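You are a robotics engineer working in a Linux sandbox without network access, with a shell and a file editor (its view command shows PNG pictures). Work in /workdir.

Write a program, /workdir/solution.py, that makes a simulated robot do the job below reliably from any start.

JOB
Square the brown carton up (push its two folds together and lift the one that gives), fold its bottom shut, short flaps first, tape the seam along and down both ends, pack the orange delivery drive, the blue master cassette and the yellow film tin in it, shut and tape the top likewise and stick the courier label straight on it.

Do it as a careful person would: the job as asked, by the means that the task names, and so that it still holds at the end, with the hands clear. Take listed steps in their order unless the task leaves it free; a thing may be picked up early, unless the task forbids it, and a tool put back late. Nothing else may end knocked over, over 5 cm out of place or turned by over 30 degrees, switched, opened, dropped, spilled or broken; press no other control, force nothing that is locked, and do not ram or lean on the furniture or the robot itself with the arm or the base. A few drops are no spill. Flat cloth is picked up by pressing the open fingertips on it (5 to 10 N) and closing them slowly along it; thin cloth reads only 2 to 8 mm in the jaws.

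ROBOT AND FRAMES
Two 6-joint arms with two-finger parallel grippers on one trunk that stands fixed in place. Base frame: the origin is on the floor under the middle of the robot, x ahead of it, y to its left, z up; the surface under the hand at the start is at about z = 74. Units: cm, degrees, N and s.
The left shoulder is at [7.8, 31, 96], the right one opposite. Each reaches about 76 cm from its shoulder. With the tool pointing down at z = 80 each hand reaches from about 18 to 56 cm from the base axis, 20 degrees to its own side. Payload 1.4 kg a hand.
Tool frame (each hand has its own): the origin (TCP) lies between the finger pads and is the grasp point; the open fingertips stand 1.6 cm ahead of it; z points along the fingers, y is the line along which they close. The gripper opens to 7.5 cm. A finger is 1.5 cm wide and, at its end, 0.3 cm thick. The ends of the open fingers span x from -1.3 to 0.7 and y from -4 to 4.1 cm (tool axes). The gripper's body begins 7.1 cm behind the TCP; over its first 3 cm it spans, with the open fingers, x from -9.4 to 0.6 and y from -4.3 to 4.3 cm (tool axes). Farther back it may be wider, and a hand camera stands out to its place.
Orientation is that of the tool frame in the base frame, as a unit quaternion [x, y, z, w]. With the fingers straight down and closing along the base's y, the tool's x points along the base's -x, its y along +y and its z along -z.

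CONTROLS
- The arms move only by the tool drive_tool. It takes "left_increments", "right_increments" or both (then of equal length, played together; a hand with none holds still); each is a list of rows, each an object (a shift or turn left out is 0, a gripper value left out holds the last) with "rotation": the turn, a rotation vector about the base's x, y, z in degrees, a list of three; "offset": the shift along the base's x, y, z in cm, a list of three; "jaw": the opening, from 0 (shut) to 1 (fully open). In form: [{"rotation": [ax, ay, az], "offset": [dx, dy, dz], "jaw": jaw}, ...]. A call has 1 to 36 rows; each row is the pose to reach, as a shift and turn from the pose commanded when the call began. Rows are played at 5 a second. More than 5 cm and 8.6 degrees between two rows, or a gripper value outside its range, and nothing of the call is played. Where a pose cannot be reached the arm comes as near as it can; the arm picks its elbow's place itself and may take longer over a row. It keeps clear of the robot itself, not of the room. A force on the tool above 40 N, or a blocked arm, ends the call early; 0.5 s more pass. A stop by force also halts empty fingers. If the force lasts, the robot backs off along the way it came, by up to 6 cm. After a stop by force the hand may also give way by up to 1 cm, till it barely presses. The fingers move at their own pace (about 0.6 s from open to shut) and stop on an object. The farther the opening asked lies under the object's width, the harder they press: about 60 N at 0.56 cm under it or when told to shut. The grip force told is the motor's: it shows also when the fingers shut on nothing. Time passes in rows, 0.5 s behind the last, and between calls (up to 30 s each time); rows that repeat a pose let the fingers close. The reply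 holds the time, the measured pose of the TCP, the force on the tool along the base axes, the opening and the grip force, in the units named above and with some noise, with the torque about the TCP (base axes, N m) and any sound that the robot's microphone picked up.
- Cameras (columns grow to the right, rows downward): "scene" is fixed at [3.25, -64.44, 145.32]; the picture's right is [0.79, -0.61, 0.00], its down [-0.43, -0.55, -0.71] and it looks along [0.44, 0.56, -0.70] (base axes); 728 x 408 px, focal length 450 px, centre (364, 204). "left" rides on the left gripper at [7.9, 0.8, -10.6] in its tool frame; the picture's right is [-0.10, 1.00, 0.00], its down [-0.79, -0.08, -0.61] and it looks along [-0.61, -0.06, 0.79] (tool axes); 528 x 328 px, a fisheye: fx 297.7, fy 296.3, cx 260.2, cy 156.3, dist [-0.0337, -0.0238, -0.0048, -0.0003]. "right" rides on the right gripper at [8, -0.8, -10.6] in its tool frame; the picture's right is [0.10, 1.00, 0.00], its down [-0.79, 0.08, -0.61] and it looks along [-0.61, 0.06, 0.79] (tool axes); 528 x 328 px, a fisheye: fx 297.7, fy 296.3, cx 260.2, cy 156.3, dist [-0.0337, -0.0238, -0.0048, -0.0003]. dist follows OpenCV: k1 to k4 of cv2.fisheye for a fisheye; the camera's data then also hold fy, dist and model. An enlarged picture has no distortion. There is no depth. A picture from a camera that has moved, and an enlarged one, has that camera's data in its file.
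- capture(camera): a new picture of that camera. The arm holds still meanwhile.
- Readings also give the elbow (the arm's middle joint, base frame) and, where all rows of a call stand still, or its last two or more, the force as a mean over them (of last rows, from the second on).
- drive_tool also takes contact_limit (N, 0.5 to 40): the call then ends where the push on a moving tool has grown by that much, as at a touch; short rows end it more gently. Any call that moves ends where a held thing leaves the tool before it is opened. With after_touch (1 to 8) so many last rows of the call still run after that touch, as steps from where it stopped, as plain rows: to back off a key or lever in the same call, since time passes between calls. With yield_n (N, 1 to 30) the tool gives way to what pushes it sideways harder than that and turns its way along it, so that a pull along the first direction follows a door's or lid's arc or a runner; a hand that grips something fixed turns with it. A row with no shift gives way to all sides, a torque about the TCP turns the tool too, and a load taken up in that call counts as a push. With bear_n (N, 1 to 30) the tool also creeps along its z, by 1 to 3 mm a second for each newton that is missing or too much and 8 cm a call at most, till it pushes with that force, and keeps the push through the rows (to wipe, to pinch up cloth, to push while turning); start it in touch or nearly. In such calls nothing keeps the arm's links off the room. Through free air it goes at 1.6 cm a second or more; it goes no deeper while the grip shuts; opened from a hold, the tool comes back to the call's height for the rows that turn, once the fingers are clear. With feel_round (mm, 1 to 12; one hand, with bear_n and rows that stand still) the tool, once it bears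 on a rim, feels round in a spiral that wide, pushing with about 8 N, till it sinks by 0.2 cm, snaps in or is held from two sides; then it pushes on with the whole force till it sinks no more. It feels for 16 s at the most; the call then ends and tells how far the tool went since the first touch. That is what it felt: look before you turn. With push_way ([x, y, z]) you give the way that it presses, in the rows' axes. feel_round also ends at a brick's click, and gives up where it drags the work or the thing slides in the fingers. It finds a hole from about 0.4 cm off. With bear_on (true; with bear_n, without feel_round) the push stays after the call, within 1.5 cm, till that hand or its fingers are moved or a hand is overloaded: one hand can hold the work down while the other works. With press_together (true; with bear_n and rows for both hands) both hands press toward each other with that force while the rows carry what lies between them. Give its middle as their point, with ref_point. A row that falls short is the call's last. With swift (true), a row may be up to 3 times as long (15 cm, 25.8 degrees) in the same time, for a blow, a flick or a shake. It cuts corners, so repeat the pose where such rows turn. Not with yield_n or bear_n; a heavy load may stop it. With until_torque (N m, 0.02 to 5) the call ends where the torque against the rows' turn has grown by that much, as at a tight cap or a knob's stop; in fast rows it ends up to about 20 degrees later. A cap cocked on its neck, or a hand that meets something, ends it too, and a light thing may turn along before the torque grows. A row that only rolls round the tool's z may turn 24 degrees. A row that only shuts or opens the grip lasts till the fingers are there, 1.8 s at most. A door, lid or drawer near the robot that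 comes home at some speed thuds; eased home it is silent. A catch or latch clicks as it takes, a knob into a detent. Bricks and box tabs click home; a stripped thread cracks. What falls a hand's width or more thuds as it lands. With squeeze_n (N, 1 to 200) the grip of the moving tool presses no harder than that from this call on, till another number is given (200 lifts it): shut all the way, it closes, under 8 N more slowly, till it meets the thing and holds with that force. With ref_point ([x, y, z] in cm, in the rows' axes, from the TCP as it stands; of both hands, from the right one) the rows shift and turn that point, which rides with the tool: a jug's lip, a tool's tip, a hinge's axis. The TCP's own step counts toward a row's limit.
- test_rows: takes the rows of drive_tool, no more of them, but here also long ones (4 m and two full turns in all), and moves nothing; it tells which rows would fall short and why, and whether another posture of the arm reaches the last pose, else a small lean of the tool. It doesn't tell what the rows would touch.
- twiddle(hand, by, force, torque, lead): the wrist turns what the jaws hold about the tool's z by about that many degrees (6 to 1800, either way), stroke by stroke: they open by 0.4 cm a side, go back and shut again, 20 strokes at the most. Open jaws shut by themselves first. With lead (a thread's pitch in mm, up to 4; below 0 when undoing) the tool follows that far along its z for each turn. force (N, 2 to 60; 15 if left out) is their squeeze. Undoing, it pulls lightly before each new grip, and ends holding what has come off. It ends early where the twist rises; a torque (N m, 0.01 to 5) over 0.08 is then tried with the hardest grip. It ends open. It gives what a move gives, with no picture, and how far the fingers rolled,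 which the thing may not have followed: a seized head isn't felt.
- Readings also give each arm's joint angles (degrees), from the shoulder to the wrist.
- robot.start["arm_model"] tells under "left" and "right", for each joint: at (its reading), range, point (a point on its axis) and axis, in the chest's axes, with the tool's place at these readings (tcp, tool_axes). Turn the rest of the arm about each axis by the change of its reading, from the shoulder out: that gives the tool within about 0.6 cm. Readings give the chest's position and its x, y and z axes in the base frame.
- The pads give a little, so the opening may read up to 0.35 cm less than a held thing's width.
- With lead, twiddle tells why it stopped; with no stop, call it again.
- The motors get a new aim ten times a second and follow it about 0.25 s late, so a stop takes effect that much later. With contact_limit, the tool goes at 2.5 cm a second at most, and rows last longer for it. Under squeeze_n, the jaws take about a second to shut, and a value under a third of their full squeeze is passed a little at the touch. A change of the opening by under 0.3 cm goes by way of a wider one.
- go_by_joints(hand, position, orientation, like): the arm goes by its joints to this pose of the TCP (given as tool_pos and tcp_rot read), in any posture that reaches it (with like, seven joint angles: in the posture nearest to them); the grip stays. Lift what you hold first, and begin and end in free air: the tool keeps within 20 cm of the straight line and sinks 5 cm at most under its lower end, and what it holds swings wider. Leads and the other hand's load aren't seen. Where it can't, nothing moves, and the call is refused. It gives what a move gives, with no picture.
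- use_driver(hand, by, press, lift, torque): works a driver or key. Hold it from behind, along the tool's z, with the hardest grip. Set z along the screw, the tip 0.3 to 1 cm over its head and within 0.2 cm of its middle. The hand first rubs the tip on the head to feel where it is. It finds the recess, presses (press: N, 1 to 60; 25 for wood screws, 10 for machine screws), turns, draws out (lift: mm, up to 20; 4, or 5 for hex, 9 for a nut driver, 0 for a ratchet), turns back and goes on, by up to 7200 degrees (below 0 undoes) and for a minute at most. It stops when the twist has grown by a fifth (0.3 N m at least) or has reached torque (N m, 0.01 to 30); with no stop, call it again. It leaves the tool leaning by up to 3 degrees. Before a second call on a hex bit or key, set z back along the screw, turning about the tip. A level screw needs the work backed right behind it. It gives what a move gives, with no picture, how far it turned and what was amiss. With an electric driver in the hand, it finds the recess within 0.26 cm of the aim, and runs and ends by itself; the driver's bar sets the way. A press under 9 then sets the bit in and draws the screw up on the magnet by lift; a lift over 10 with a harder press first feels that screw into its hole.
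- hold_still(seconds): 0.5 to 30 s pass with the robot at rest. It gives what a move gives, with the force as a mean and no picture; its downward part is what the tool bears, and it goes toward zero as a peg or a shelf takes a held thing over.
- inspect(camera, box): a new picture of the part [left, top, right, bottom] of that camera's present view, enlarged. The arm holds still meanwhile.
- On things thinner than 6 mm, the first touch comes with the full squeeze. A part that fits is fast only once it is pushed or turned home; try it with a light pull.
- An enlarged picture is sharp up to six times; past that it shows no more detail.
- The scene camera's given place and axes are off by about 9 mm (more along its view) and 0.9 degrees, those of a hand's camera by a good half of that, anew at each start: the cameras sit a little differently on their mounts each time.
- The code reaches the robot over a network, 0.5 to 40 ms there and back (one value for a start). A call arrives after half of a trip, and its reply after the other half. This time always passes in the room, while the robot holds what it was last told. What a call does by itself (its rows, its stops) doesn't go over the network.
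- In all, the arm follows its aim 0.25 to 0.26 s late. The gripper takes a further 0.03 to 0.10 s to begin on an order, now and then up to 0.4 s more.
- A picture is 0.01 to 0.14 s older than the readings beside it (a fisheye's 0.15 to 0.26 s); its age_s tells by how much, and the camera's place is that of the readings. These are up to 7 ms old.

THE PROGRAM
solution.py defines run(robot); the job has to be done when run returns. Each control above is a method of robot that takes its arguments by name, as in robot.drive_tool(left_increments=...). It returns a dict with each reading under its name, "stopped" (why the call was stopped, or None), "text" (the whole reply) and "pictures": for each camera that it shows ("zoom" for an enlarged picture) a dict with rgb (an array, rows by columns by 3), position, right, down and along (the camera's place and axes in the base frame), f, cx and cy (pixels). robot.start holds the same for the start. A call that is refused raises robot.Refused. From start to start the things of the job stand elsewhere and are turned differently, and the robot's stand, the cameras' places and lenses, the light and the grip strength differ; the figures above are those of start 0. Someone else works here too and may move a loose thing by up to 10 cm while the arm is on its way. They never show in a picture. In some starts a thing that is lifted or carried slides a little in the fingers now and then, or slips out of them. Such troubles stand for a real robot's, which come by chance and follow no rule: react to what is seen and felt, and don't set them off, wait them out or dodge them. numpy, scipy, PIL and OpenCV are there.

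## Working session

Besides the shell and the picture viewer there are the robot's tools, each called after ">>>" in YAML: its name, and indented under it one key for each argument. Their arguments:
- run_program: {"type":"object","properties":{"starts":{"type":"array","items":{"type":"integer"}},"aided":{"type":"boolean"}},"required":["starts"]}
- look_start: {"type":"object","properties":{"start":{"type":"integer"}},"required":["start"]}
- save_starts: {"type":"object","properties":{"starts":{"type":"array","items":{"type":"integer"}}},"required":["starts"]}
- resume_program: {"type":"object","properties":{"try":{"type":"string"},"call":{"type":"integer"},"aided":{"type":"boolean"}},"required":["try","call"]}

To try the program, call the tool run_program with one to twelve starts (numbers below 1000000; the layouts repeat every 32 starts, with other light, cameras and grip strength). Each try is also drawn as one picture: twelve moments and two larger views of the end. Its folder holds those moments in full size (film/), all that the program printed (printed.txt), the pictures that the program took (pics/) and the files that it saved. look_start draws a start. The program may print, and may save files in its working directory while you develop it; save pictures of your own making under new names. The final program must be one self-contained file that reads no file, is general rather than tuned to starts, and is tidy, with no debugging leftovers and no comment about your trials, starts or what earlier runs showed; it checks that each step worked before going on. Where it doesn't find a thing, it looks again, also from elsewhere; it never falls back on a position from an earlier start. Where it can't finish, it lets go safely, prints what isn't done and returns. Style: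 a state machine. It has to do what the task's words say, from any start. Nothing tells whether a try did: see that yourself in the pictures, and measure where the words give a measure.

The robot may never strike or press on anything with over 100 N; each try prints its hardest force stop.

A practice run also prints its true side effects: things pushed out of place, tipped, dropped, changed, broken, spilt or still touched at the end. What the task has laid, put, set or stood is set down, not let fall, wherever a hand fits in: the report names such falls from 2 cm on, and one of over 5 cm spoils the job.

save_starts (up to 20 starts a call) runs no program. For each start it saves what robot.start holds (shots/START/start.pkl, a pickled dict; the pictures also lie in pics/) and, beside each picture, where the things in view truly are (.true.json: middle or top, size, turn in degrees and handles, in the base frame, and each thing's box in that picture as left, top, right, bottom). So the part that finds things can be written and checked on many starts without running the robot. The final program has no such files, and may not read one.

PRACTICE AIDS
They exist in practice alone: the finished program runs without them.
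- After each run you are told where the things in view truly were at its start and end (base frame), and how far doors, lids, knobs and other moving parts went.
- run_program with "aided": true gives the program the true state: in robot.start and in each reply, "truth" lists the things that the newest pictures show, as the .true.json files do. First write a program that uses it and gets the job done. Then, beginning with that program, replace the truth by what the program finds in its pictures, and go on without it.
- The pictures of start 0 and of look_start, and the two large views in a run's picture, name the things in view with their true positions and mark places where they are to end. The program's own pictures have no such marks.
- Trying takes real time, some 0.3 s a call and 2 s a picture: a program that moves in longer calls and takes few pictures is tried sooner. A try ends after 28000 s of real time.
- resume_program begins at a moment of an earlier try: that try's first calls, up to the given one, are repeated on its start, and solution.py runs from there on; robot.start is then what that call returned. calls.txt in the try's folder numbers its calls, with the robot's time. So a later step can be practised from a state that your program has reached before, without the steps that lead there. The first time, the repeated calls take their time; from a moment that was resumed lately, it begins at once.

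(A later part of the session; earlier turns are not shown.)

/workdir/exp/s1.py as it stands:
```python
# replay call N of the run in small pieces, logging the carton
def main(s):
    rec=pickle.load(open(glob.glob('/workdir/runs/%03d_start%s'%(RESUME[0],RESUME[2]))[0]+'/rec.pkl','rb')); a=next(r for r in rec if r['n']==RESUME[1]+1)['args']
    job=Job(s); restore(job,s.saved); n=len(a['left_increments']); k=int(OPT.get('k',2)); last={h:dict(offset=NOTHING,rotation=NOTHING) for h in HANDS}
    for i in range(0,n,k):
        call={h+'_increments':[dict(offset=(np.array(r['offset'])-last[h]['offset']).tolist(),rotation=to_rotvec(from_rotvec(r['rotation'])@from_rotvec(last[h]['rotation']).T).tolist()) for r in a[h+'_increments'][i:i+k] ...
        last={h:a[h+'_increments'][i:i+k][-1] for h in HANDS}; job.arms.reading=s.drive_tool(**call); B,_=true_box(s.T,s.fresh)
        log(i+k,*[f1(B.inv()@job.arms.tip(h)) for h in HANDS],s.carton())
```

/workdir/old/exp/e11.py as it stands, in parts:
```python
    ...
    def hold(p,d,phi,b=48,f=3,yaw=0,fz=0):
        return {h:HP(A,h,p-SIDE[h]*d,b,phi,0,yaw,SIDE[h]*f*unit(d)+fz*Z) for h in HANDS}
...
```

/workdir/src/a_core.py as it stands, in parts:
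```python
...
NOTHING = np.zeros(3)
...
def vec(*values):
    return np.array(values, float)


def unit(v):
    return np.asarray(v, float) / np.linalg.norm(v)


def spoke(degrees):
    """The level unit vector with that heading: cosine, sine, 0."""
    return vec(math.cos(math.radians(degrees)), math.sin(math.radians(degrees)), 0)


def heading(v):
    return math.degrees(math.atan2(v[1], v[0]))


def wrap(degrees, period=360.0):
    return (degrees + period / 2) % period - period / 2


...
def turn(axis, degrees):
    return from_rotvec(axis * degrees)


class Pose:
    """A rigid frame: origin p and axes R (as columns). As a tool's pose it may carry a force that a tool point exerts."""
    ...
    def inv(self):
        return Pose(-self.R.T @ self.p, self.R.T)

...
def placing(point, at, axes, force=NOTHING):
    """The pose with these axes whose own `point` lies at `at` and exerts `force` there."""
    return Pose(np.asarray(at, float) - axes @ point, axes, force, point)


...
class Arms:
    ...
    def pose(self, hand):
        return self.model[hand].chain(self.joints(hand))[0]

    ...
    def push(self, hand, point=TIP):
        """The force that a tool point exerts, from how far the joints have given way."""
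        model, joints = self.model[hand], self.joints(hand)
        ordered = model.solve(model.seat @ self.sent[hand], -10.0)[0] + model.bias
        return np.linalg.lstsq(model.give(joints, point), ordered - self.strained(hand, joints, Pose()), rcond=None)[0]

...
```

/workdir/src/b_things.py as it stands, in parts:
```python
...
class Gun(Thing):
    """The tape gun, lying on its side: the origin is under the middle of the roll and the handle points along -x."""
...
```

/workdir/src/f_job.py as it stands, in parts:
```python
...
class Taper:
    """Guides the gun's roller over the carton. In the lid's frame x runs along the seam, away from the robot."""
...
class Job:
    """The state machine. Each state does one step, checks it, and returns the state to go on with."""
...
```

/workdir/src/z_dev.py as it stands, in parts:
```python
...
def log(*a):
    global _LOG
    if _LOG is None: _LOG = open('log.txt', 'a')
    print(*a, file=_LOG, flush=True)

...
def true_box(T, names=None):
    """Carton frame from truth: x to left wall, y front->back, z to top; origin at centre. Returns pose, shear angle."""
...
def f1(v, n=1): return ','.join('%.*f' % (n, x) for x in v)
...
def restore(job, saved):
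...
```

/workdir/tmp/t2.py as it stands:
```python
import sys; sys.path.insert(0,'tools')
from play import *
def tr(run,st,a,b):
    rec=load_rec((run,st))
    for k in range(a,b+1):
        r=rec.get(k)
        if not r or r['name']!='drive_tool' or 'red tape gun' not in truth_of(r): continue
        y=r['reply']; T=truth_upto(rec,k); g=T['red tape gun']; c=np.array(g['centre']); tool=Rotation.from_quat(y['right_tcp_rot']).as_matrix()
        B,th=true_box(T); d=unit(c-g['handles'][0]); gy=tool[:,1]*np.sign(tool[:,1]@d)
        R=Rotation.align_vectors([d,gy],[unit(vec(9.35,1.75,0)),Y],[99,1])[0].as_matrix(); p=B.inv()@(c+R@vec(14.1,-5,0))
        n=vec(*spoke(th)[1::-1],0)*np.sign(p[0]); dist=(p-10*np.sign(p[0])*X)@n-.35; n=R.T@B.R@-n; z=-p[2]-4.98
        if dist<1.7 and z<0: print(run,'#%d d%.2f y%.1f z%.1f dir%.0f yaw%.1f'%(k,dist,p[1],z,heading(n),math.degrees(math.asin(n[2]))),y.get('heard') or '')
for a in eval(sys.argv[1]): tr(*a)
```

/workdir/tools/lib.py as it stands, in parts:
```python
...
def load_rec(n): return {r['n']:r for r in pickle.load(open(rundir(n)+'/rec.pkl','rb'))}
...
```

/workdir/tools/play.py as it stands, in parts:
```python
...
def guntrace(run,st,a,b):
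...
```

```bash
cd /workdir && cat src/d_camera.py src/e_eyes.py
```

```text
# ---------------------------------------------------------------- pictures

def ramp(values, low, high):
    """0 at `low`, rising evenly to 1 at `high`."""
    return np.clip((values - low) / (high - low), 0.0, 1.0)


# Hue is the direction of (log R/G, log G/B) in degrees and strength is its length: (hue from, hue to, least strength).
COLOURS = {"card": (33, 69, 0.27), "red": (-10, 27, 0.45), "orange": (30, 66, 0.55), "yellow": (73, 100, 0.4),
           "blue": (-160, -95, 0.17)}


class View:
    """A picture with its camera. `doubt` is how far the camera may be off, in cm and degrees."""

    def __init__(self, rgb, pose, focal, centre, doubt, dist=None, seen=None, grey=None):
        self.rgb, self.pose, self.focal, self.centre, self.doubt, self.dist = rgb, pose, focal, centre, doubt, dist
        self.seen = np.ones(rgb.shape[:2], np.uint8) if seen is None else seen
        self.smooth = cv2.GaussianBlur(rgb.astype(np.float32), (0, 0), 0.9)
        self.camera = self.angles = None  # which camera took it, and the joints of its arm as read
        logs = np.log(self.smooth + 4)
        if grey is None:
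            pale = logs[(np.abs(np.diff(logs)).max(-1) < 0.25) & (self.smooth.min(-1) > 70)]
            grey = np.median(pale[np.argsort(pale[:, 0] - pale[:, 2])[:len(pale) * 2 // 3]], 0) if len(pale) > 99 else np.full(3, 5.0)
        self.grey = grey  # the table's colour
        red, green = np.moveaxis(-np.diff(logs - grey), -1, 0).astype(np.float32)
        self.hue, self.strength = np.degrees(np.arctan2(green, red)), np.hypot(red, green)
        self.light = np.exp((logs - grey).max(-1)).astype(np.float32)

    @classmethod
    def of(cls, picture, doubt):
        axes = np.array([picture["right"], picture["down"], picture["along"]], float).T
        return cls(np.ascontiguousarray(picture["rgb"]),
                   Pose(picture["position"], Rotation.from_matrix(axes).as_matrix()),
                   vec(picture["f"], picture.get("fy", picture["f"])), vec(picture["cx"], picture["cy"]) - 0.5, doubt,
                   np.array(picture["dist"], float) if picture.get("model") == "fisheye" else None)

    def _bent(self, angle):
        return angle * np.polyval([*self.dist[::-1], 1.0], angle ** 2)

    def project(self, points, pose=None):
        """Pixels of base-frame points."""
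        local = (pose or self.pose).inv() @ points
        if self.dist is None:
            return local[..., :2] / np.maximum(local[..., 2:], 1.0) * self.focal + self.centre
        radius = np.maximum(np.linalg.norm(local[..., :2], axis=-1, keepdims=True), 1e-9)
        angle = np.minimum(np.arctan2(radius, local[..., 2:]), 1.35)
        return local[..., :2] / radius * self._bent(angle) * self.focal + self.centre

    def rays(self, pixels):
        flat = (np.asarray(pixels, float) - self.centre) / self.focal
        if self.dist is not None:
            radius = np.maximum(np.linalg.norm(flat, axis=-1, keepdims=True), 1e-9)
            angles = np.linspace(0, 1.35, 300)
            flat = flat / radius * np.tan(np.interp(radius, self._bent(angles), angles))
        return np.concatenate([flat, np.ones_like(flat[..., :1])], -1) @ self.pose.R.T

    def hide(self, centres, radii):
        """Mark what lies behind these balls as not seen."""
        rows, columns = self.seen.shape
        rays = self.rays(np.stack(np.meshgrid(np.arange(1.5, columns, 4), np.arange(1.5, rows, 4)), -1))
        centres = centres - self.pose.p
        along = rays @ centres.T / np.linalg.norm(rays, axis=-1, keepdims=True)
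        free = (along < np.sqrt(np.maximum((centres ** 2).sum(1) - radii ** 2, 0))).all(-1)
        self.seen &= cv2.resize(free.astype(np.uint8), (columns, rows), interpolation=cv2.INTER_NEAREST)

    def sample(self, points, image=None):
        """An image's values at a grid of base-frame points; 0 outside it."""
        pixels = self.project(points).astype(np.float32)
        return cv2.remap(self.rgb if image is None else image, pixels, None, cv2.INTER_LINEAR)

    def facing(self, point, radius, half=200):
        """The picture as a straight lens aimed at `point` would show it, `radius` cm to all sides."""
        along = unit(point - self.pose.p)
        right = unit(np.cross(self.pose.R[:, 1], along))
        axes = np.array([right, np.cross(along, right), along]).T
        steps = np.arange(-half, half + 1) * radius / half
        grid = point + np.stack(np.meshgrid(steps, steps), -1) @ axes[:, :2].T
        focal = np.linalg.norm(point - self.pose.p) * half / radius
        seen = cv2.erode(self.sample(grid, self.seen), np.ones((5, 5), np.uint8))
        return View(self.sample(grid), Pose(self.pose.p, axes), vec(focal, focal), vec(half, half), self.doubt,
                    seen=seen, grey=self.grey)

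    def colour(self, name):
        """For each pixel, from -1 (not that colour) to 1 (that colour); 0 where it is hidden."""
        if name == "dark":
            share = np.minimum(ramp(self.light, 0.85, 0.65), ramp(self.strength, 0.5, 0.3))
        elif name == "pale":
            share = np.minimum(ramp(self.light, 0.7, 0.9), ramp(self.strength, 0.4, 0.25))
        else:
            low, high, least = COLOURS[name]
            red, green = ramp(self.smooth[..., 0], 230, 252), ramp(self.smooth[..., 1], 225, 250)
            high, least = high + 20 * red + 15 * green, least + (0.2 - least) * green  # clipped, a colour is yellower and paler
            share = np.min([ramp(self.hue, low - 4, low + 4), ramp(self.hue, high + 4, high - 4),
                            ramp(self.strength, 0.7 * least, 1.3 * least)], 0)
        return (2 * share - 1) * self.seen


class Sighting:
    """One view's part in a fit: the camera's correction, and where the thing's outlines show in the picture."""

    SPACING, WINDOW = 5.0, 4

    def __init__(self, view, patches):
        self.view, self.patches = view, [(view.colour(name), chosen) for name, chosen in patches.items()]
        self.shift, self.spread = np.zeros(6), np.repeat(view.doubt, 3)
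        self.ends = self.shares = self.normals = self.targets = self.weights = None

    def camera(self, shift):
        return Pose(self.view.pose.p + shift[:3], from_rotvec(shift[3:]) @ self.view.pose.R)

    def silhouette(self, parts, chosen, shift):
        """The mask that the chosen parts cover, all corners' pixels, and the outlines as pairs of corner numbers."""
        mask, edges = np.zeros(self.view.seen.shape, np.uint8), []
        corners = self.view.project(np.vstack(parts), self.camera(shift)).astype(np.float32)
        firsts = np.cumsum([0] + [len(part) for part in parts])
        for k in chosen:
            hull = firsts[k] + cv2.convexHull(corners[firsts[k]:firsts[k + 1]], returnPoints=False).ravel()
            cv2.fillConvexPoly(mask, np.round(corners[hull] * 16).astype(np.int32), 1, shift=4)
            edges += zip(hull, [*hull[1:], hull[0]])
        return mask, corners, np.array(edges)

    def cover(self, parts, shift):
        """How much of their own colour the patches cover, less what they cover of other colours."""
        total, free = 0.0, True
        for colour, chosen in reversed(self.patches):
            mask = self.silhouette(parts, chosen, shift)[0] > 0
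            total, free = total + colour[mask & free].sum(), free & ~mask
        return total

    def trace(self, parts, reach):
        found = [self.trace_patch(parts, reach, *patch) for patch in self.patches]
        self.ends, self.shares, self.normals, self.targets, self.weights = map(np.concatenate, zip(*found))

    def trace_patch(self, parts, reach, colour, chosen):
        """Look across the expected outline, `reach` pixels each way, for where the colour ends."""
        mask, corners, edges = self.silhouette(parts, chosen, self.shift)
        along = corners[edges[:, 1]] - corners[edges[:, 0]]
        lengths = np.linalg.norm(along, axis=1) + 1e-6
        places = np.interp(np.arange(0, lengths.sum() * 0.999, self.SPACING), np.r_[0, lengths.cumsum()], np.arange(len(edges) + 1))
        edge, share = places.astype(int), places[:, None] % 1
        pixels = corners[edges[edge, 0]] + share * along[edge]
        normals = along[edge, ::-1] * (1, -1) / lengths[edge, None]
        steps = np.arange(-reach - self.WINDOW - 1, reach + self.WINDOW + 2)
        grid = (pixels[:, None] + steps[:, None] * normals[:, None]).astype(np.float32)
        covered, seen, colour, rgb = (cv2.remap(image, grid, None, cv2.INTER_LINEAR)
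                                      for image in (mask, self.view.seen, colour, self.view.smooth))
        kernel = -np.sign(np.arange(-self.WINDOW, self.WINDOW + 1.0))[None] / (2 * self.WINDOW)
        seen = cv2.erode(seen, np.ones(kernel.shape, np.uint8))
        fall = np.maximum(cv2.filter2D(colour, -1, kernel), 0) * seen * (np.abs(steps) <= reach)
        slope = np.linalg.norm(np.gradient(rgb, axis=1), axis=-1)
        score = fall * slope * np.exp(-0.5 * (steps / reach) ** 2)
        peak = slope ** 3 * (np.abs(steps - steps[score.argmax(1), None]) <= 2) + 1e-9
        targets = (pixels * normals).sum(1) + peak @ steps / peak.sum(1)
        weights = ramp(fall[np.arange(len(fall)), score.argmax(1)], 0.15, 0.5)
        outer = (covered[:, (steps >= 2) & (steps <= 5)].max(1) == 0) & (seen[:, len(steps) // 2] > 0)
        return [found[outer] for found in (edges[edge], share, normals, targets, weights)]

    def misses(self, corners, shift):
        points = corners[self.ends[:, 0]] * (1 - self.shares) + corners[self.ends[:, 1]] * self.shares
        return (self.view.project(points, self.camera(shift)) * self.normals).sum(1) - self.targets


def climb(score, values, steps, scales=(4, 2, 1)):
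    """Values near the given ones with the highest score, found by ever smaller steps."""
    best = score(values)
    for scale in scales:
        for _ in range(6):
            before = best
            for step in np.vstack([steps, -steps]) * scale:
                if (tried := score(values + step)) > best:
                    values, best = values + step, tried
            if best == before:
                break
    return values


def refine(sightings, shape, guess, ties, reaches=(14, 10, 7, 5, 4, 3), levers=None):
    """Fit a shape's values and the cameras' corrections to the outlines; returns them with the share that agrees.

    `ties` weigh how far the values stray from the guess; `levers` tell what correction they call for in each camera.
    """
    values, size = np.array(guess, float), len(guess)
    for reach in reaches:
        for sighting in sightings:
            sighting.trace(shape(values), reach)
        for _ in range(2):
            corners = [np.vstack(shape(values + step)) for step in 0.01 * np.eye(size + 1, size)]
            rows, rests = [ties @ np.eye(size, size + 6 * len(sightings))], [ties @ (values - guess)]
            for k, sighting in enumerate(sightings):
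                misses = sighting.misses(corners[-1], sighting.shift)
                lever = levers[k] if levers else np.zeros((6, size))
                J = np.zeros((rows[0].shape[1], len(misses) + 6))
                J[:size] = np.hstack([[(sighting.misses(moved, sighting.shift) - misses) / 0.01 for moved in corners[:-1]], -lever.T])
                J[size + 6 * k:][:6] = np.hstack([[(sighting.misses(corners[-1], sighting.shift + step) - misses) / 0.01
                                                   for step in 0.01 * np.eye(6)], np.eye(6)])
                trust = np.r_[np.sqrt(sighting.weights) / (1 + (3 * misses / reach) ** 2) / (1.5 + 0.3 * reach), 1 / sighting.spread]
                rows.append((J * trust).T)
                rests.append(np.r_[misses, sighting.shift - lever @ values] * trust)
            J = np.vstack(rows)
            step = np.linalg.solve(J.T @ J, -J.T @ np.concatenate(rests))
            values += step[:size]
            for sighting, change in zip(sightings, step[size:].reshape(-1, 6)):
                sighting.shift = sighting.shift + change
    corners = np.vstack(shape(values))
    agrees = np.concatenate([(np.abs(s.misses(corners, s.shift)) < 2.0) * s.weights for s in sightings])
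    return values, agrees.sum() / max(len(agrees), 30)
# ---------------------------------------------------------------- finding things

def finger_parts(opening):
    """The fingers as the hand's camera sees them, in the tool frame."""
    sections = ((1.6, 0.3, 0.17, -0.7), (0.9, 0.5, 0.28, -1.4), (-2, 0.6, 0.8, -3.2), (-5, 0.65, 2.05, -5.1), (-6.3, 0.65, 2.25, -6.1))
    rings = np.array([[(front, thick, z), (back, 0, z), (front, 0.4 * thick, z)] for z, front, thick, back in sections]) + opening / 2 * Y
    return [np.vstack(some) * (1, side, 1) for side in (1, -1) for some in (rings[:3], rings[2:])]


class Eyes:
    """Takes pictures and finds the things in them."""

    # How far off things may be: an arm's joints, its seat's shift and tilt, and its camera's turn; the scene camera's pose.
    FIXES = {**dict.fromkeys(HANDS, (0.5, 0.8, 0.5, 3, 2, 3, 1.2, 0.6, 0.6, 0.4, 1.2, 0.4, 0.4, 0.4)),
             "scene": (0.7, 0.7, 0.7, 0.5, 0.5, 0.5)}
    CELL = 0.5
    MAP = np.stack(np.meshgrid(np.arange(16, 100, CELL), np.arange(-80, 65, CELL), TABLE, indexing="ij"), -1)[:, :, 0]

    def __init__(self, arms, pilot):
        self.arms, self.pilot = arms, pilot
        self.mount = {}  # each camera's pose, a hand's in its tool frame
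        self.fixes = {camera: np.zeros(len(spread)) for camera, spread in self.FIXES.items()}
        self.front = None  # x of the table's front edge
        self.worktop = self.bare = None  # on the map: where the job's things may lie, and the distance to other things

    # ---- pictures

    def view(self, camera, picture):
        """A picture just taken, with the camera where the calibration puts it and the robot's own parts marked."""
        arms, view = self.arms, View.of(picture, (0.2, 0.2) if camera == "scene" else (0.15, 0.35))
        view.camera = camera
        if camera in HANDS:
            fingers = finger_parts(max(arms.width(camera), 0))
            view.pose = self.mount.get(camera) or arms.read_pose(camera).inv() @ view.pose
            view.seen[int(view.project(vec(0.6, 0, -5.8))[1]):] = 0
            sighting = Sighting(view, {"dark": range(4)})
            if camera not in self.mount:
                sighting.spread = np.repeat((0.35, 0.2), 3)
                refine([sighting], lambda _: fingers, vec(0), np.eye(1), (25, 18, 14, 10, 7, 5, 4, 3))
            view.seen &= 1 - cv2.dilate(sighting.silhouette(fingers, range(4), sighting.shift)[0], np.ones((11, 11), np.uint8))
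            view.pose, view.angles = sighting.camera(sighting.shift), arms.joints(camera) - arms.model[camera].bias
        self.mount.setdefault(camera, view.pose)
        self.place(view)
        for hand in set(HANDS) - {camera}:
            centres, radii = self.pilot.balls(hand, arms.joints(hand), arms.width(hand), laden=False)
            links = np.vstack([np.linspace(end, centres[-1], 9) for end in (arms.model[hand].points[0], centres[-4])])
            view.hide(np.vstack([centres, links]), np.r_[radii + 1.8, [5.0] * len(links)])
        return view

    def place(self, view):
        """Set a view's pose by the calibration; returns how it shifts and turns with each of its camera's fixes."""
        fixes, mount = self.fixes[view.camera], self.mount[view.camera]
        if view.camera not in HANDS:
            view.pose = Pose(mount.p + fixes[:3], from_rotvec(fixes[3:]) @ mount.R)
            return np.eye(6)
        model = self.arms.model[view.camera]
        model.bias = fixes[:6].copy()
        model.seat = placing(model.points[0], model.points[0] + fixes[6:9], from_rotvec([*fixes[9:11], 0]))
        tool, points, axes = model.chain(view.angles + model.bias)
        view.pose = tool @ Pose(R=from_rotvec(fixes[11:])) @ mount
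        points, axes = np.vstack([points, points[[0, 0]], [tool.p] * 3]), np.vstack([axes, X, Y, tool.R.T])
        return np.insert(np.hstack([np.radians(np.cross(axes, view.pose.p - points)), axes]), 6, np.eye(3, 6), 0).T

    def look(self, cameras):
        self.arms.rest()
        return [self.view(camera, self.arms.robot.capture(camera=camera)["pictures"][camera]) for camera in cameras]

    def lookout(self, targets, radius, aside=0, lean=10):
        """Take the hands to where their cameras see the targets past the open fingers, and take their pictures."""
        pilot, step, distance = self.pilot, {}, 22 + 0.9 * radius

        def plan(hand, yaw, pitch, share):
            sight = vec(8.0, 0, -10.6) + share * distance * turn(Y, -np.clip(20 + radius, 25, 34)) @ Z
            axes = turn(Z, pilot.outward(hand, targets[hand]) - SIDE[hand] * yaw) @ turn(Y, -pitch) @ DOWN
            return [{**step, hand: placing(sight, targets[hand], axes)}]

        for hand in targets:
            (step,) = pilot.steps(plan, pilot.solids(), None, OPENING, hand=[hand], share=(1.0, 0.85, 1.2, 1.45),
                                  yaw=sorted(range(-60, 61, 15), key=lambda yaw: abs(yaw - aside)),
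                                  pitch=sorted(range(-20, 41, 10), key=lambda pitch: abs(pitch - lean)))
        pilot.go(step, dict.fromkeys(targets, OPENING))
        return self.look(targets)

    def mosaic(self, views, colour, height):
        """On the map, from -1 to 1, how well the views agree on a colour at a height over the table."""
        grid, votes, weights = self.MAP + height * Z, 0.0, 0.0
        for view in views:
            sharpness = (view.focal[0] / np.linalg.norm(grid - view.pose.p, axis=-1) / view.doubt[0]) ** 2
            votes = votes + sharpness * view.sample(grid, view.colour(colour))
            weights = weights + sharpness * view.sample(grid, view.seen.astype(np.float32))
        return votes / (weights + 3.0)

    # ---- finding one thing

    def search(self, thing, views, allowed, rest):
        """The values, with x and y where the map allows, at which a thing's patches match the views best from above."""
        parts = thing.parts([0, 0, 0, *rest])
        count = int((np.linalg.norm(np.vstack(parts)[:, :2], axis=1).max() + 3) / self.CELL)
        steps = np.arange(-count, count + 1) * self.CELL
        grid = slab(steps, steps, [0]).reshape(len(steps), len(steps), 3)
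        layers, taken = [], np.False_
        for colour, chosen in reversed(thing.patches.items()):
            columns = Solids([np.vstack([parts[k] * (1, 1, 0) + z * Z for z in (-99, 99)]) for k in chosen])
            distance = columns.distance(grid)
            inside, ring = distance < 0, (distance > 1) & (distance < 3) & (colour != "pale")
            template = (inside & ~taken) / (inside & ~taken).sum() - 0.5 * ring / max(ring.sum(), 1)
            layers.append((self.mosaic(views, colour, parts[chosen[0]][:, 2].max() - TABLE), template))
            taken = inside | taken
        best = (-math.inf, None)
        for yaw in thing.YAWS:
            spin = cv2.getRotationMatrix2D((count, count), yaw, 1)
            scores = sum(cv2.filter2D(votes, -1, cv2.warpAffine(template, spin, template.shape), borderType=cv2.BORDER_CONSTANT)
                         for votes, template in layers) + 9 * allowed
            if scores.max() > best[0]:
                best = (scores.max(), vec(*self.MAP.reshape(-1, 3)[scores.argmax(), :2], yaw, *rest))
        return best[1]

    @staticmethod
    def sightings(thing, views, values, spare=3.0, detail=10):
        middle, radius = thing.bounds(values)
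        cuts = [view.facing(middle, radius + spare, int(detail * min(radius + spare, 20))) for view in views]
        return [Sighting(cut, thing.patches) for cut in cuts if cut.seen.mean() > 0.25]

    def fit(self, thing, views, guess):
        """The share of a thing's outline that agrees with the views near a guess, and its values there."""
        size, rough = len(guess), self.sightings(thing, views, guess, 6.0, 3)
        guess = climb(lambda tried: sum(sighting.cover(parts, sighting.shift) for parts in [thing.parts(tried)] for sighting in rough),
                      np.array(guess, float), np.diag((0.4, 0.4, 2.5, 2.5)[:size]))
        sightings = self.sightings(thing, views, guess)
        return refine(sightings, thing.parts, guess, np.diag(1 / vec(3, 3, 15, 10)[:size]), (10, 7, 5, 4, 3))[::-1] if sightings else (0.0, guess)

    def measure(self, thing, views, allowed=None):
        """Bring a thing's values up to date from the views, searching near it or where allowed; tells if they show it."""
        fits = [self.fit(thing, views, thing.values)]
        if fits[0][0] < 0.75:
            if allowed is None:
                allowed = np.linalg.norm(self.MAP - thing.frame.p, axis=-1) < 14
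            fits += [self.fit(thing, views, self.search(thing, views, allowed, rest)) for rest in thing.variants()]
        share, values = max(fits, key=lambda fit: fit[0])
        if share > 0.4:
            thing.values = values
        return share > 0.4

    def locate(self, thing, hands=HANDS):
        """Look at a thing, from other sides and over the whole table if need be; returns the views that show it."""
        for aside, lean, wider in ((0, 10, 0), (35, 0, 8), (-35, 20, 8), (0, 0, 4), (20, 25, 0)):
            if wider == 4:
                thing.values = self.search(thing, self.look_round(), self.worktop, thing.values[3:])
            middle, radius = thing.bounds()
            views = self.lookout(dict.fromkeys(hands, middle), radius + wider, aside, lean)
            if len(hands) > 1 or wider:
                views += self.look(["scene"])
            if self.measure(thing, views) and np.linalg.norm(thing.bounds()[0] - middle) < 4 + wider:
                return views
        raise Trouble(f"the {thing.name} was not found")

    # ---- the first look round

    def look_round(self):
        return (self.lookout({"left": vec(54, 30, TABLE), "right": vec(52, -42, TABLE)}, 24, lean=5) + self.look(["scene"]) +
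                self.lookout({"left": vec(60, 12, TABLE), "right": vec(56, -8, TABLE)}, 28, lean=10))

    def calibrate(self, carton, views):
        """Find the flat carton and the errors of the arms and cameras together; returns the share of outline that agrees."""
        for first in (True, False):
            parts, (middle, _) = carton.parts(), carton.bounds()
            sightings, levers, ties = [], [], [np.diag(1 / np.concatenate([(9, 9, 30), *self.FIXES.values()]))]
            for view in views:
                lever = np.hstack([np.zeros((6, 3))] + [self.place(view) if camera == view.camera else np.zeros((6, len(fixes)))
                                                        for camera, fixes in self.fixes.items()])
                if view.camera in HANDS:  # the fingertips lie near where they are read
                    to_tool = view.pose.R @ self.mount[view.camera].inv().p
                    ties.append((lever[:3] + np.cross(np.radians(lever[3:]), to_tool, axis=0)) / 1.2)
                whole = Sighting(view, carton.patches)
                shift = climb(lambda tried: whole.cover(parts, tried), np.zeros(6), np.eye(6)[3:]) if first else np.zeros(6)
                sighting = Sighting(view.facing(view.pose @ (whole.camera(shift).inv() @ middle), 24, 220), carton.patches)
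                sighting.shift, sighting.spread = shift, sighting.spread * (1.0 if first else 0.4)
                sightings.append(sighting)
                levers.append(lever)
            values, share = refine(sightings, lambda tried: carton.parts([*tried[:3], carton.FLAT]),
                                   np.r_[carton.values[:3], -np.concatenate(list(self.fixes.values()))], np.vstack(ties),
                                   (25, 18, 14, 10, 7, 5) if first else (10, 7, 5, 4, 3), levers)
            carton.values[:3] = values[:3]
            for fixes, change in zip(self.fixes.values(), np.split(values[3:], (14, 28))):
                fixes += change
        return share

    def survey(self, carton, others):
        """Find the carton and calibrate on it; then map the table and find the other things roughly."""
        arms = self.arms
        views = [] if self.mount else [self.view(camera, picture) for camera, picture in arms.robot.start["pictures"].items()]
        views += self.look_round()
        carton.values = self.search(carton, views, self.MAP[..., 0] < 66, [carton.FLAT])
        close = []
        for aside, lean in ((0, 5), (45, -10), (40, 30), (-40, 30), (-45, -5)):
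            close += self.lookout(dict.fromkeys(HANDS, carton.bounds()[0]), 16, aside, lean)
        if self.calibrate(carton, close + [view for view in views if view.camera == "scene"]) < 0.55:
            self.fixes = {camera: 0 * fixes for camera, fixes in self.fixes.items()}
            raise Trouble("the flat carton was not found")
        views += close
        for view in views:
            self.place(view)
        arms.aim = {hand: arms.pose(hand) for hand in HANDS}
        pale, (x, y, _) = self.mosaic(views, "pale", 0), np.moveaxis(self.MAP, -1, 0)
        self.front = x[np.argmax((pale > 0.2).mean(1) > 0.25), 0]
        self.worktop = (x > self.front) & (x < self.front + 48) & (y < 40)
        for thing in others:
            thing.values = self.search(thing, views, self.worktop, [])
        known = (self.pilot.solids().distance(self.MAP + 0.5 * Z) < 5) & self.worktop
        bare = cv2.medianBlur(((pale > -0.3) & (x > self.front) | known).astype(np.uint8), 9)
        self.bare = cv2.distanceTransform(bare, cv2.DIST_L2, 5) * self.CELL

    def bare_table(self, points):
        """How far points are from the table's edges and from what lies on it besides the job's things."""
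        cells = np.clip(np.round((points - self.MAP[0, 0])[..., :2] / self.CELL).astype(int), 0, np.subtract(self.bare.shape, 1))
        return self.bare[cells[..., 0], cells[..., 1]]
```

```bash
cd /workdir && cat tools/play.py && ls runs/060_start2 runs/060_start2/film | head -40 && tail -c 1500 runs/060_start2/printed.txt
```

```text
exec(open('/workdir/tools/lib.py').read())
class Play:
    """A recorded run: views by call number."""
    def __init__(s,run,st):
        s.key=(run,st); s.rec=load_rec(s.key); s.start=dict(s.rec[0]['reply']); d=rundir(s.key)
        s.start['pictures']={c:dict(p,rgb=cv2.imread(next(f for f in (d+'/my/000_%s.png'%c,'/workdir/shots/%d/pics/000_%s.png'%(st,c)) if os.path.exists(f)))[:,:,::-1].copy()) for c,p in s.start['pictures'].items()}
        s.job=Job(s); s.E=s.job.eyes; s.A=s.job.arms; s.first=[s.E.view(c,p) for c,p in s.start['pictures'].items()]
        s.shots=[k for k,r in s.rec.items() if r['name'] in('capture','inspect')]; s.at=0
    def view(s,k):
        s.A.reading=next(s.rec[j]['reply'] for j in range(k,-1,-1) if j in s.rec and 'left_tool_pos' in s.rec[j]['reply'])
        return s.E.view(s.rec[k]['args']['camera'],load_pic(s.key,k,s.rec))
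    def truth(s,thing,k=9999):
        T=truth_upto(s.rec,k); T['label0']=next(truth_of(r)['courier label'] for r in s.rec.values() if 'courier label' in truth_of(r))
        return true_values(T,set(truth_of(s.rec[k])) if k in s.rec else T,thing)
    def state(s,k):
        s.exact=True; return restore(s.job,next(s.rec[j]['state'] for j in range(k,-1,-1) if j in s.rec and 'state' in s.rec[j]))
    def feed(s):
        def look(cams):
            out=[s.view(k) for k in s.shots[s.at:s.at+len(cams)]]; s.at+=len(cams); return out
        s.E.look=look; s.job.pilot.go=lambda *a,**k:None
def show(s,parts,txt='',size=200):
    V=s.view; im=V.rgb[:,:,::-1].copy(); im[V.seen==0]//=2; k=size/im.shape[0]; im=cv2.resize(im,None,fx=k,fy=k,interpolation=cv2.INTER_AREA)
    for (_,ch),col in zip(s.patches,((0,255,0),(255,0,255))):
        m=cv2.resize(s.silhouette(parts,ch,s.shift)[0],im.shape[1::-1]); cv2.drawContours(im,cv2.findContours(m,cv2.RETR_LIST,cv2.CHAIN_APPROX_NONE)[0],-1,col,1)
    cv2.putText(im,txt,(2,12),0,.45,(0,255,255)); return im
KEEP=[]; _refine=refine
def refine(sightings,shape,*a,**k):
    r=_refine(sightings,shape,*a,**k); KEEP.append((sightings,shape(r[0]),r[1])); return r
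def trace(run,st,a,b,k0=None):
    P=Play(run,st); P.state(k0 or b); P.T={}
    for k in range(a,b+1):
        r=P.rec.get(k)
        if not r or r['name']!='drive_tool': continue
        P.A.reading=r['reply']; P.n=k; P.T=truth_upto(P.rec,k); P.fresh=set(truth_of(r)); y=r['reply']
        print('#%d n%d'%(k,max(len(r['args'].get(h+'_increments',[])) for h in HANDS)),*['%s %s F%s'%(h[0],f1(P.A.tip(h)-74*Z),f1(y[h+'_force'],0)) for h in HANDS],Spy.carton(P),y.get('heard') or '')
def guntrace(run,st,a,b):
    P=Play(run,st); P.state(b)
    for k in range(a,b+1):
        r=P.rec.get(k)
        if not r or r['name']!='drive_tool' or 'red tape gun' not in truth_of(r): continue
        A=P.A; A.reading=r['reply']; T=truth_upto(P.rec,k); g=T['red tape gun']; c=np.array(g['centre']); E=A.pose('right')@Gun.TAPING_HOLD.inv()
        B,_=true_box(T); B=Pose(B.p+4.98*Z,turn(Z,wrap(heading(B.R[:,0])-30,180)+30)); d=E.R.T@(c-g['handles'][0])
        R=Rotation.align_vectors([unit(c-g['handles'][0])],[E.R@unit(vec(9.35,1.75,0))])[0].as_matrix()@E.R
        print('#%d'%k,'read',f1(B.inv()@(E@Gun.ROLLER)),'true',f1(B.inv()@(c+R@vec(14.1,-5,0))),'handle',f1(E.inv()@g['handles'][0]),'dir %.1f %.1f'%(heading(d)-10.6,heading(d[::2])),'w%.2f'%A.width('right'),'g%.0f'%r['reply']['right_grip_force'],r['reply'].get('heard') or '')
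runs/060_start2:
calls.txt
film
film.png
log.txt
my
pics
printed.txt
rec.pkl
solution.py

runs/060_start2/film:
00_0s.png
01_17s.png
02_51s.png
03_75s.png
04_98s.png
05_123s.png
06_158s.png
07_195s.png
08_237s.png
09_291s.png
10_377s.png
11_430s.png
```

```bash
cd /workdir && cat > tmp/t3.py <<'E'
import sys; sys.path.insert(0,'tools')
from play import *
guntrace(60,2,200,256)
E
python3 tmp/t3.py | cut -d' ' -f1-5,13- ; python3 tmp/t2.py "[(60,2,200,256)]"; ls runs | grep -E '^0(33|40|32)'
```

```text
#200 read 15.5,0.5,-5.1 true 14.8,0.5,-4.8 
#205 read 14.5,0.8,-4.9 true 13.6,0.9,-4.8 
#206 read 14.1,0.8,-4.8 true 13.4,0.9,-4.7 
#207 read 12.1,0.5,-5.1 true 11.7,0.6,-4.9 
#208 read 11.9,0.5,-4.9 true 11.8,0.4,-4.8 rip
#209 read 11.6,0.5,-2.6 true 11.8,0.5,-2.4 
#210 read 11.5,0.5,-2.6 true 11.6,0.4,-2.4 
#211 read 11.6,0.4,-1.8 true 11.5,0.2,-1.5 rip
#212 read 11.9,0.4,-0.5 true 11.8,0.4,-0.4 
#213 read 11.6,1.2,0.7 true 11.2,1.3,0.8 
#214 read 11.4,1.1,1.6 true 10.9,1.1,1.7 
#215 read 9.9,0.9,2.1 true 9.2,1.0,2.2 
#216 read 9.4,-0.2,1.0 true 8.9,-0.2,1.2 rip
#217 read 9.4,-0.1,0.9 true 8.9,-0.1,1.2 
#218 read 9.6,-0.1,0.9 true 8.9,0.1,1.2 
#219 read 9.2,0.6,0.9 true 8.6,0.6,1.1 
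#220 read 8.3,0.7,1.0 true 7.9,0.9,1.2 rip
#221 read 5.3,0.8,1.0 true 4.9,0.9,1.2 
#222 read 5.2,0.6,0.9 true 4.6,0.7,1.2 
#223 read 5.2,0.6,0.9 true 4.9,0.9,1.2 
#224 read 5.1,0.7,0.9 true 4.8,0.8,1.2 
#225 read 3.8,0.9,0.9 true 3.4,1.0,1.2 rip
#226 read 1.3,0.6,1.1 true 1.0,0.7,1.2 rip
#227 read -0.4,0.8,1.1 true -0.9,1.0,1.2 rip
#228 read -2.6,0.7,1.1 true -3.0,0.8,1.2 rip
#229 read -4.5,0.7,1.1 true -4.8,0.9,1.2 rip
#230 read -6.6,0.6,1.2 true -6.9,0.8,1.1 rip
#231 read -8.3,0.2,1.0 true -8.6,0.5,1.1 rip
#232 read -8.4,0.3,1.1 true -8.6,0.5,1.1 
#233 read -9.0,0.5,2.0 true -9.3,1.0,1.9 
#234 read -12.8,1.2,1.4 true -13.1,1.5,1.4 
#235 read -12.9,1.2,-0.6 true -13.4,1.7,-0.7 
#236 read -12.9,1.2,-1.0 true -13.5,1.6,-1.1 
#237 read -11.0,0.1,-0.7 true -11.6,0.5,-0.8 
#238 read -11.0,0.4,-0.9 true -11.6,0.8,-0.9 rip
#239 read -13.0,1.3,-0.6 true -13.4,1.6,-0.8 
#240 read -13.0,1.0,-2.2 true -13.4,1.3,-2.3 
#241 read -11.2,0.4,-2.7 true -11.8,1.0,-2.8 
#242 read -11.1,0.3,-2.7 true -11.8,1.0,-2.8 
#243 read -11.1,0.3,-2.8 true -11.8,0.7,-2.9 
#244 read -11.2,0.3,-3.7 true -11.7,0.9,-3.7 
#245 read -11.2,0.4,-4.7 true -11.8,0.9,-4.8 
#246 read -11.1,0.3,-5.7 true -11.7,0.8,-5.8 
#247 read -11.2,0.2,-6.3 true -11.9,0.6,-6.4 
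#248 read -11.2,0.4,-6.0 true -12.0,0.8,-6.2 
#249 read -11.2,0.7,-5.4 true -11.9,1.0,-5.7 snap
#250 read -16.0,1.7,-3.4 true -16.3,1.9,-3.5 
#251 read -15.9,1.6,-3.4 true -16.3,1.9,-3.5 
#252 read -15.9,1.7,-3.4 true -16.3,2.0,-3.5 
#253 read 12.5,-3.1,17.5 true 12.2,-3.5,17.4 
#254 read 39.5,-38.6,-5.9 true 39.2,-38.9,-6.4 
#255 read 39.6,-38.6,-12.7 true 39.3,-38.8,-13.3 
#256 read 39.5,-38.7,-13.2 true 39.2,-38.9,-13.4 
60 #207 d1.28 y0.5 z-4.9 dir-94 yaw-3.0 
60 #208 d1.41 y0.3 z-4.8 dir-94 yaw-3.0 rip
60 #209 d1.38 y0.4 z-2.4 dir-94 yaw-3.1 
60 #210 d1.25 y0.3 z-2.4 dir-94 yaw-3.1 
60 #211 d1.17 y0.1 z-1.5 dir-93 yaw-2.9 rip
60 #212 d1.41 y0.3 z-0.4 dir-94 yaw-2.8 
60 #237 d1.27 y0.4 z-0.8 dir31 yaw3.2 
60 #238 d1.29 y0.7 z-0.9 dir32 yaw3.6 rip
60 #241 d1.47 y0.9 z-2.8 dir33 yaw4.4 
60 #242 d1.48 y0.9 z-2.8 dir33 yaw4.3 
60 #243 d1.44 y0.6 z-3.0 dir33 yaw3.6 
60 #244 d1.43 y0.8 z-3.7 dir33 yaw4.3 
60 #245 d1.47 y0.7 z-4.8 dir33 yaw4.0 
60 #246 d1.42 y0.7 z-5.8 dir33 yaw3.9 
60 #247 d1.53 y0.5 z-6.4 dir41 yaw3.9 
60 #249 d1.61 y0.9 z-5.7 dir52 yaw3.7 snap
032_start7
033_start7
040_start7
```

```bash
cd /workdir && python3 tmp/t2.py "[(40,0,100,160),(33,0,124,160)]"; cat exp/e28.py
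```

```text
Traceback (most recent call last):
  File "/workdir/tmp/t2.py", line 13, in <module>
    for a in eval(sys.argv[1]): tr(*a)
                                ~~^^^^
  File "/workdir/tmp/t2.py", line 4, in tr
    rec=load_rec((run,st))
  File "<string>", line 10, in load_rec
  File "<string>", line 9, in rundir
IndexError: list index out of range
cat: exp/e28.py: No such file or directory
```

```bash
cd /workdir && python3 tmp/t2.py "[(40,7,100,160),(33,7,124,160),(32,7,124,160),(58,11,190,215),(58,5,190,230)]"; ls exp; ls runs | tail -12
```

```text
40 #105 d1.39 y-0.3 z-4.7 dir-94 yaw-2.4 
40 #106 d1.20 y-0.2 z-4.5 dir-93 yaw-2.2 
40 #107 d1.25 y-0.2 z-4.5 dir-93 yaw-2.2 
40 #108 d1.21 y-0.2 z-4.6 dir-93 yaw-2.1 rip
40 #109 d1.29 y-0.1 z-3.4 dir-94 yaw-1.9 
40 #110 d1.25 y-0.1 z-3.1 dir-93 yaw-2.0 
40 #111 d1.35 y-0.2 z-1.8 dir-93 yaw-1.9 
40 #137 d1.47 y-1.6 z-1.3 dir22 yaw4.5 rip
40 #142 d1.60 y-0.1 z-3.0 dir32 yaw4.2 
40 #143 d1.60 y-0.0 z-3.0 dir32 yaw4.3 
40 #144 d1.64 y-0.0 z-3.0 dir32 yaw4.0 
40 #146 d1.53 y-0.1 z-3.5 dir31 yaw4.3 
40 #147 d1.64 y-0.1 z-3.8 dir31 yaw4.0 rip
40 #148 d1.60 y0.0 z-4.6 dir31 yaw3.9 rip
40 #149 d1.58 y0.0 z-5.8 dir31 yaw4.3 
40 #151 d1.62 y0.6 z-6.6 dir40 yaw3.1 
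40 #152 d1.63 y1.1 z-6.5 dir46 yaw2.8 
33 #137 d1.47 y-1.6 z-1.3 dir22 yaw4.5 rip
33 #138 d1.49 y-1.6 z-1.2 dir22 yaw5.0 
33 #139 d1.49 y-1.6 z-1.3 dir21 yaw5.1 
33 #140 d1.51 y-1.5 z-1.4 dir21 yaw4.4 
33 #141 d1.43 y-1.7 z-1.3 dir20 yaw4.6 
33 #142 d1.46 y-1.6 z-1.3 dir19 yaw4.5 
33 #143 d1.42 y-1.7 z-1.4 dir18 yaw4.1 
33 #144 d1.39 y-1.7 z-1.4 dir17 yaw3.6 
33 #145 d1.48 y0.3 z-7.8 dir23 yaw2.2 rip
33 #146 d1.38 y0.5 z-8.7 dir23 yaw1.9 
33 #147 d1.36 y0.6 z-9.4 dir23 yaw1.7 
33 #149 d1.39 y0.4 z-9.7 dir32 yaw0.5 
33 #150 d1.42 y0.5 z-10.0 dir41 yaw-0.3 
32 #137 d1.47 y-1.6 z-1.3 dir22 yaw4.5 rip
32 #139 d1.57 y-2.0 z-1.3 dir22 yaw5.5 
32 #140 d1.46 y-2.1 z-1.3 dir22 yaw5.7 
32 #141 d1.40 y-2.3 z-1.1 dir22 yaw6.2 
32 #142 d1.43 y-2.2 z-1.2 dir20 yaw5.8 
32 #143 d1.44 y-2.1 z-1.3 dir20 yaw5.1 
32 #144 d1.39 y-2.1 z-1.3 dir18 yaw4.6 
32 #146 d1.41 y-2.2 z-1.0 dir30 yaw2.5 
32 #147 d1.22 y-2.4 z-0.6 dir40 yaw-0.0 
32 #148 d1.25 y-2.2 z-0.5 dir48 yaw-0.7 
32 #149 d1.22 y-2.3 z-0.3 dir56 yaw-1.1 
32 #150 d1.26 y-2.2 z-0.1 dir64 yaw-0.2 
32 #154 d1.63 y1.2 z-4.2 dir36 yaw-2.7 
32 #155 d1.39 y1.0 z-4.1 dir36 yaw-2.4 
32 #156 d1.22 y1.0 z-4.0 dir35 yaw-2.1 
32 #157 d1.39 y1.1 z-4.1 dir36 yaw-2.2 
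32 #159 d1.42 y1.4 z-3.8 dir44 yaw-2.6 
32 #160 d1.44 y1.7 z-3.4 dir52 yaw-2.3 snap
58 #199 d1.43 y-0.7 z-5.4 dir-94 yaw-3.8 
58 #200 d1.35 y-0.7 z-5.0 dir-94 yaw-3.9 
58 #201 d1.26 y-0.7 z-3.4 dir-94 yaw-3.5 
58 #202 d1.39 y-0.7 z-1.5 dir-95 yaw-3.4 
58 #203 d1.29 y-0.6 z-0.9 dir-94 yaw-3.4 
58 #204 d1.23 y-0.5 z-0.4 dir-94 yaw-3.4 
58 #200 d1.50 y1.3 z-5.1 dir-94 yaw-4.1 
58 #201 d1.30 y1.1 z-4.9 dir-94 yaw-3.9 
58 #202 d1.28 y1.0 z-3.2 dir-94 yaw-3.8 
58 #203 d1.25 y1.6 z-1.9 dir-94 yaw-3.7 
58 #204 d1.22 y1.6 z-0.5 dir-94 yaw-3.7 
58 #205 d1.28 y1.7 z-0.0 dir-94 yaw-3.9 
a1.py
a2.py
p1.py
p2.py
r1.py
r2.py
r3.py
r4.py
s1.py
v1.py
x.py
053_start5
054_start5
055_start5
056_start5
057_start5
058_start11
058_start2
058_start5
059_start2
060_start11
060_start2
060_start5
```

```bash
cd /workdir && cat tools/build.py && cat > exp/tp.py <<'E'
# helpers for tape experiments
def gun_truth(job):
    A=job.arms; s=A.robot; T=s.T; g=T['red tape gun']; c=np.array(g['centre']); E=A.pose('right')@Gun.TAPING_HOLD.inv()
    B0,th=true_box(T); B=Pose(B0.p+4.98*Z,turn(Z,wrap(heading(B0.R[:,0])-30,180)+30))
    R=Rotation.align_vectors([unit(c-g['handles'][0])],[E.R@unit(vec(9.35,1.75,0))])[0].as_matrix()@E.R
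    p=c+R@vec(14.1,-5,0); q=B0.inv()@p; n=vec(*spoke(th)[1::-1],0)*np.sign(q[0]); dist=(q-10*np.sign(q[0])*X)@n-.35; n=R.T@B0.R@-n
    return B,B.inv()@p,dist,heading(n),math.degrees(math.asin(n[2]))
class T2(Taper):
    side=0.; skew=0.
    def step(self,x,z,lean,force=NOTHING):
        st=Taper.step(self,x,z,lean,force)['right']; at=st@st.point
        return {'right':placing(st.point,at,turn(Z,self.skew)@st.R,st.force)}
    def roll(self,x,z,lean,push=NOTHING,slack=.7):
        lid=self.lid; self.lid=lid@Pose(self.side*Y)
        try: r=Taper.roll(self,x,z,lean,push,slack)
        finally: self.lid=lid
        B,p,d,dr,yaw=gun_truth(self.job); A=self.arms; pt=self.hold.inv()@Gun.ROLLER
        log('#%d want %.1f,%.1f a%.0f f%.1f | true %s d%.2f dir%.0f yaw%.1f F%s box%s %s'%(A.robot.n,x,z,lean,np.linalg.norm(push),f1(p),d,dr,yaw,f1(B.R.T@A.push('right',pt)),f1((lid.inv()@B.p)[:2]),'RIP' if r else A.heard[-1]))
        return r
def setup(s):
    job=Job(s); restore(job,s.saved); A=job.arms
    t=T2(job.eyes,gun_truth(job)[0]); t.job=job
    return job,A,t
E
grep -n "sent" exp/s1.py | head; python3 - <<'E'
import sys; sys.path.insert(0,'/workdir/tools')
from play import *
rec=load_rec((60,2)); print({k:(v if k not in('truth','text') else '..') for k,v in rec[238]['reply'].items()}); print(rec[238]['reply']['text']); print([t for t in rec[238]['reply']['truth'] if 'gun' in t['name'] or t['name']=='brown carton'])
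E
```

```text
import sys,glob
# build.py exp/file.py [run call]
src=''.join(open(f).read()+'\n\n' for f in sorted(glob.glob('/workdir/src/*.py')))
OPT={a[1:].split('=')[0]:a.split('=')[1] for a in sys.argv if a[0]=='-'}; sys.argv=[a for a in sys.argv if a[0]!='-']
res=(int(sys.argv[2].split(':')[0]),int(sys.argv[3]),(sys.argv[2]+':*').split(':')[1]) if len(sys.argv)>3 else None
src+='\nREPLICA=False\nRESUME=%r\nOPT=%r\n'%(res,OPT)+open(sys.argv[1]).read()+'''

def run(robot):
    s = Spy(robot, RESUME)
    try: main(s)
    except Exception:
        import traceback, sys; log('!', repr(sys.exc_info()[1]), ['%s:%d' % (f.name, f.lineno) for f in traceback.extract_tb(sys.exc_info()[2])[2:]])
    finally: s.save()
'''
open('/workdir/solution.py','w').write(src); compile(src,'solution.py','exec')
{'stopped': None, 'text': '..', 't': 315.9, 'left_tool_pos': [44.37, 0.26, 92.11], 'left_tcp_rot': [0.288, 0.884, -0.344, 0.131], 'left_force': [0.6, -1.0, 16.3], 'left_wrist_torque': [-0.09, 0.09, -0.01], 'left_width': 0.0, 'left_grip_force': 41.3, 'left_joint angles': [26.0, 37.5, 0.0, 75.7, 42.5, 53.1, -1.8], 'left_elbow': [22.21, 22.11, 116.99], 'right_tool_pos': [19.25, 9.59, 103.25], 'right_tcp_rot': [0.603, -0.527, 0.139, -0.583], 'right_force': [-3.8, 0.3, -3.5], 'right_wrist_torque': [0.01, 0.24, -0.13], 'right_width': 2.19, 'right_grip_force': 54.3, 'right_joint angles': [92.6, 3.8, 0.0, 120.6, -5.9, 143.6, -38.6], 'right_elbow': [5.79, -26.2, 122.3], "right joints allow a turn about the tool's z of": [160.0, -70.0], 'chest position': [-0.02, -0.01, 96.0], 'chest axes': [[1.0, 0.0, 0.0003], [0.0, 1.0, 0.0], [-0.0003, 0.0, 1.0]], 'heard': 'rip', 'truth': '..', 'pictures': {}}
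t: 315.9
left_tool_pos: [44.37, 0.26, 92.11]
left_tcp_rot: [0.288, 0.884, -0.344, 0.131]
left_force: [0.6, -1.0, 16.3]
left_wrist_torque: [-0.09, 0.09, -0.01]
left_width: 0.0
left_grip_force: 41.3
left_joint angles: [26.0, 37.5, 0.0, 75.7, 42.5, 53.1, -1.8]
left_elbow: [22.21, 22.11, 116.99]
right_tool_pos: [19.25, 9.59, 103.25]
right_tcp_rot: [0.603, -0.527, 0.139, -0.583]
right_force: [-3.8, 0.3, -3.5]
right_wrist_torque: [0.01, 0.24, -0.13]
right_width: 2.19
right_grip_force: 54.3
right_joint angles: [92.6, 3.8, 0.0, 120.6, -5.9, 143.6, -38.6]
right_elbow: [5.79, -26.2, 122.3]
right joints allow a turn about the tool's z of: [160.0, -70.0]
chest position: [-0.02, -0.01, 96.0]
chest axes: [[1.0, 0.0, 0.0003], [0.0, 1.0, 0.0], [-0.0003, 0.0, 1.0]]
heard: rip
[{'name': 'brown carton', 'centre': [38.8, -9.0, 85.4], 'size': [20.0, 9.6, 0.4], 'yaw': -28.0, 'tilt': 90, 'foot_top_z': [80.6, 90.2]}, {'name': 'red tape gun', 'centre': [24.3, 7.4, 101.2], 'size': [30.7, 12.5, 5.8], 'yaw': -29.0, 'tilt': 89, 'foot_top_z': [87.7, 114.6], 'handles': [[16.5, 11.6, 104.7]]}]
```

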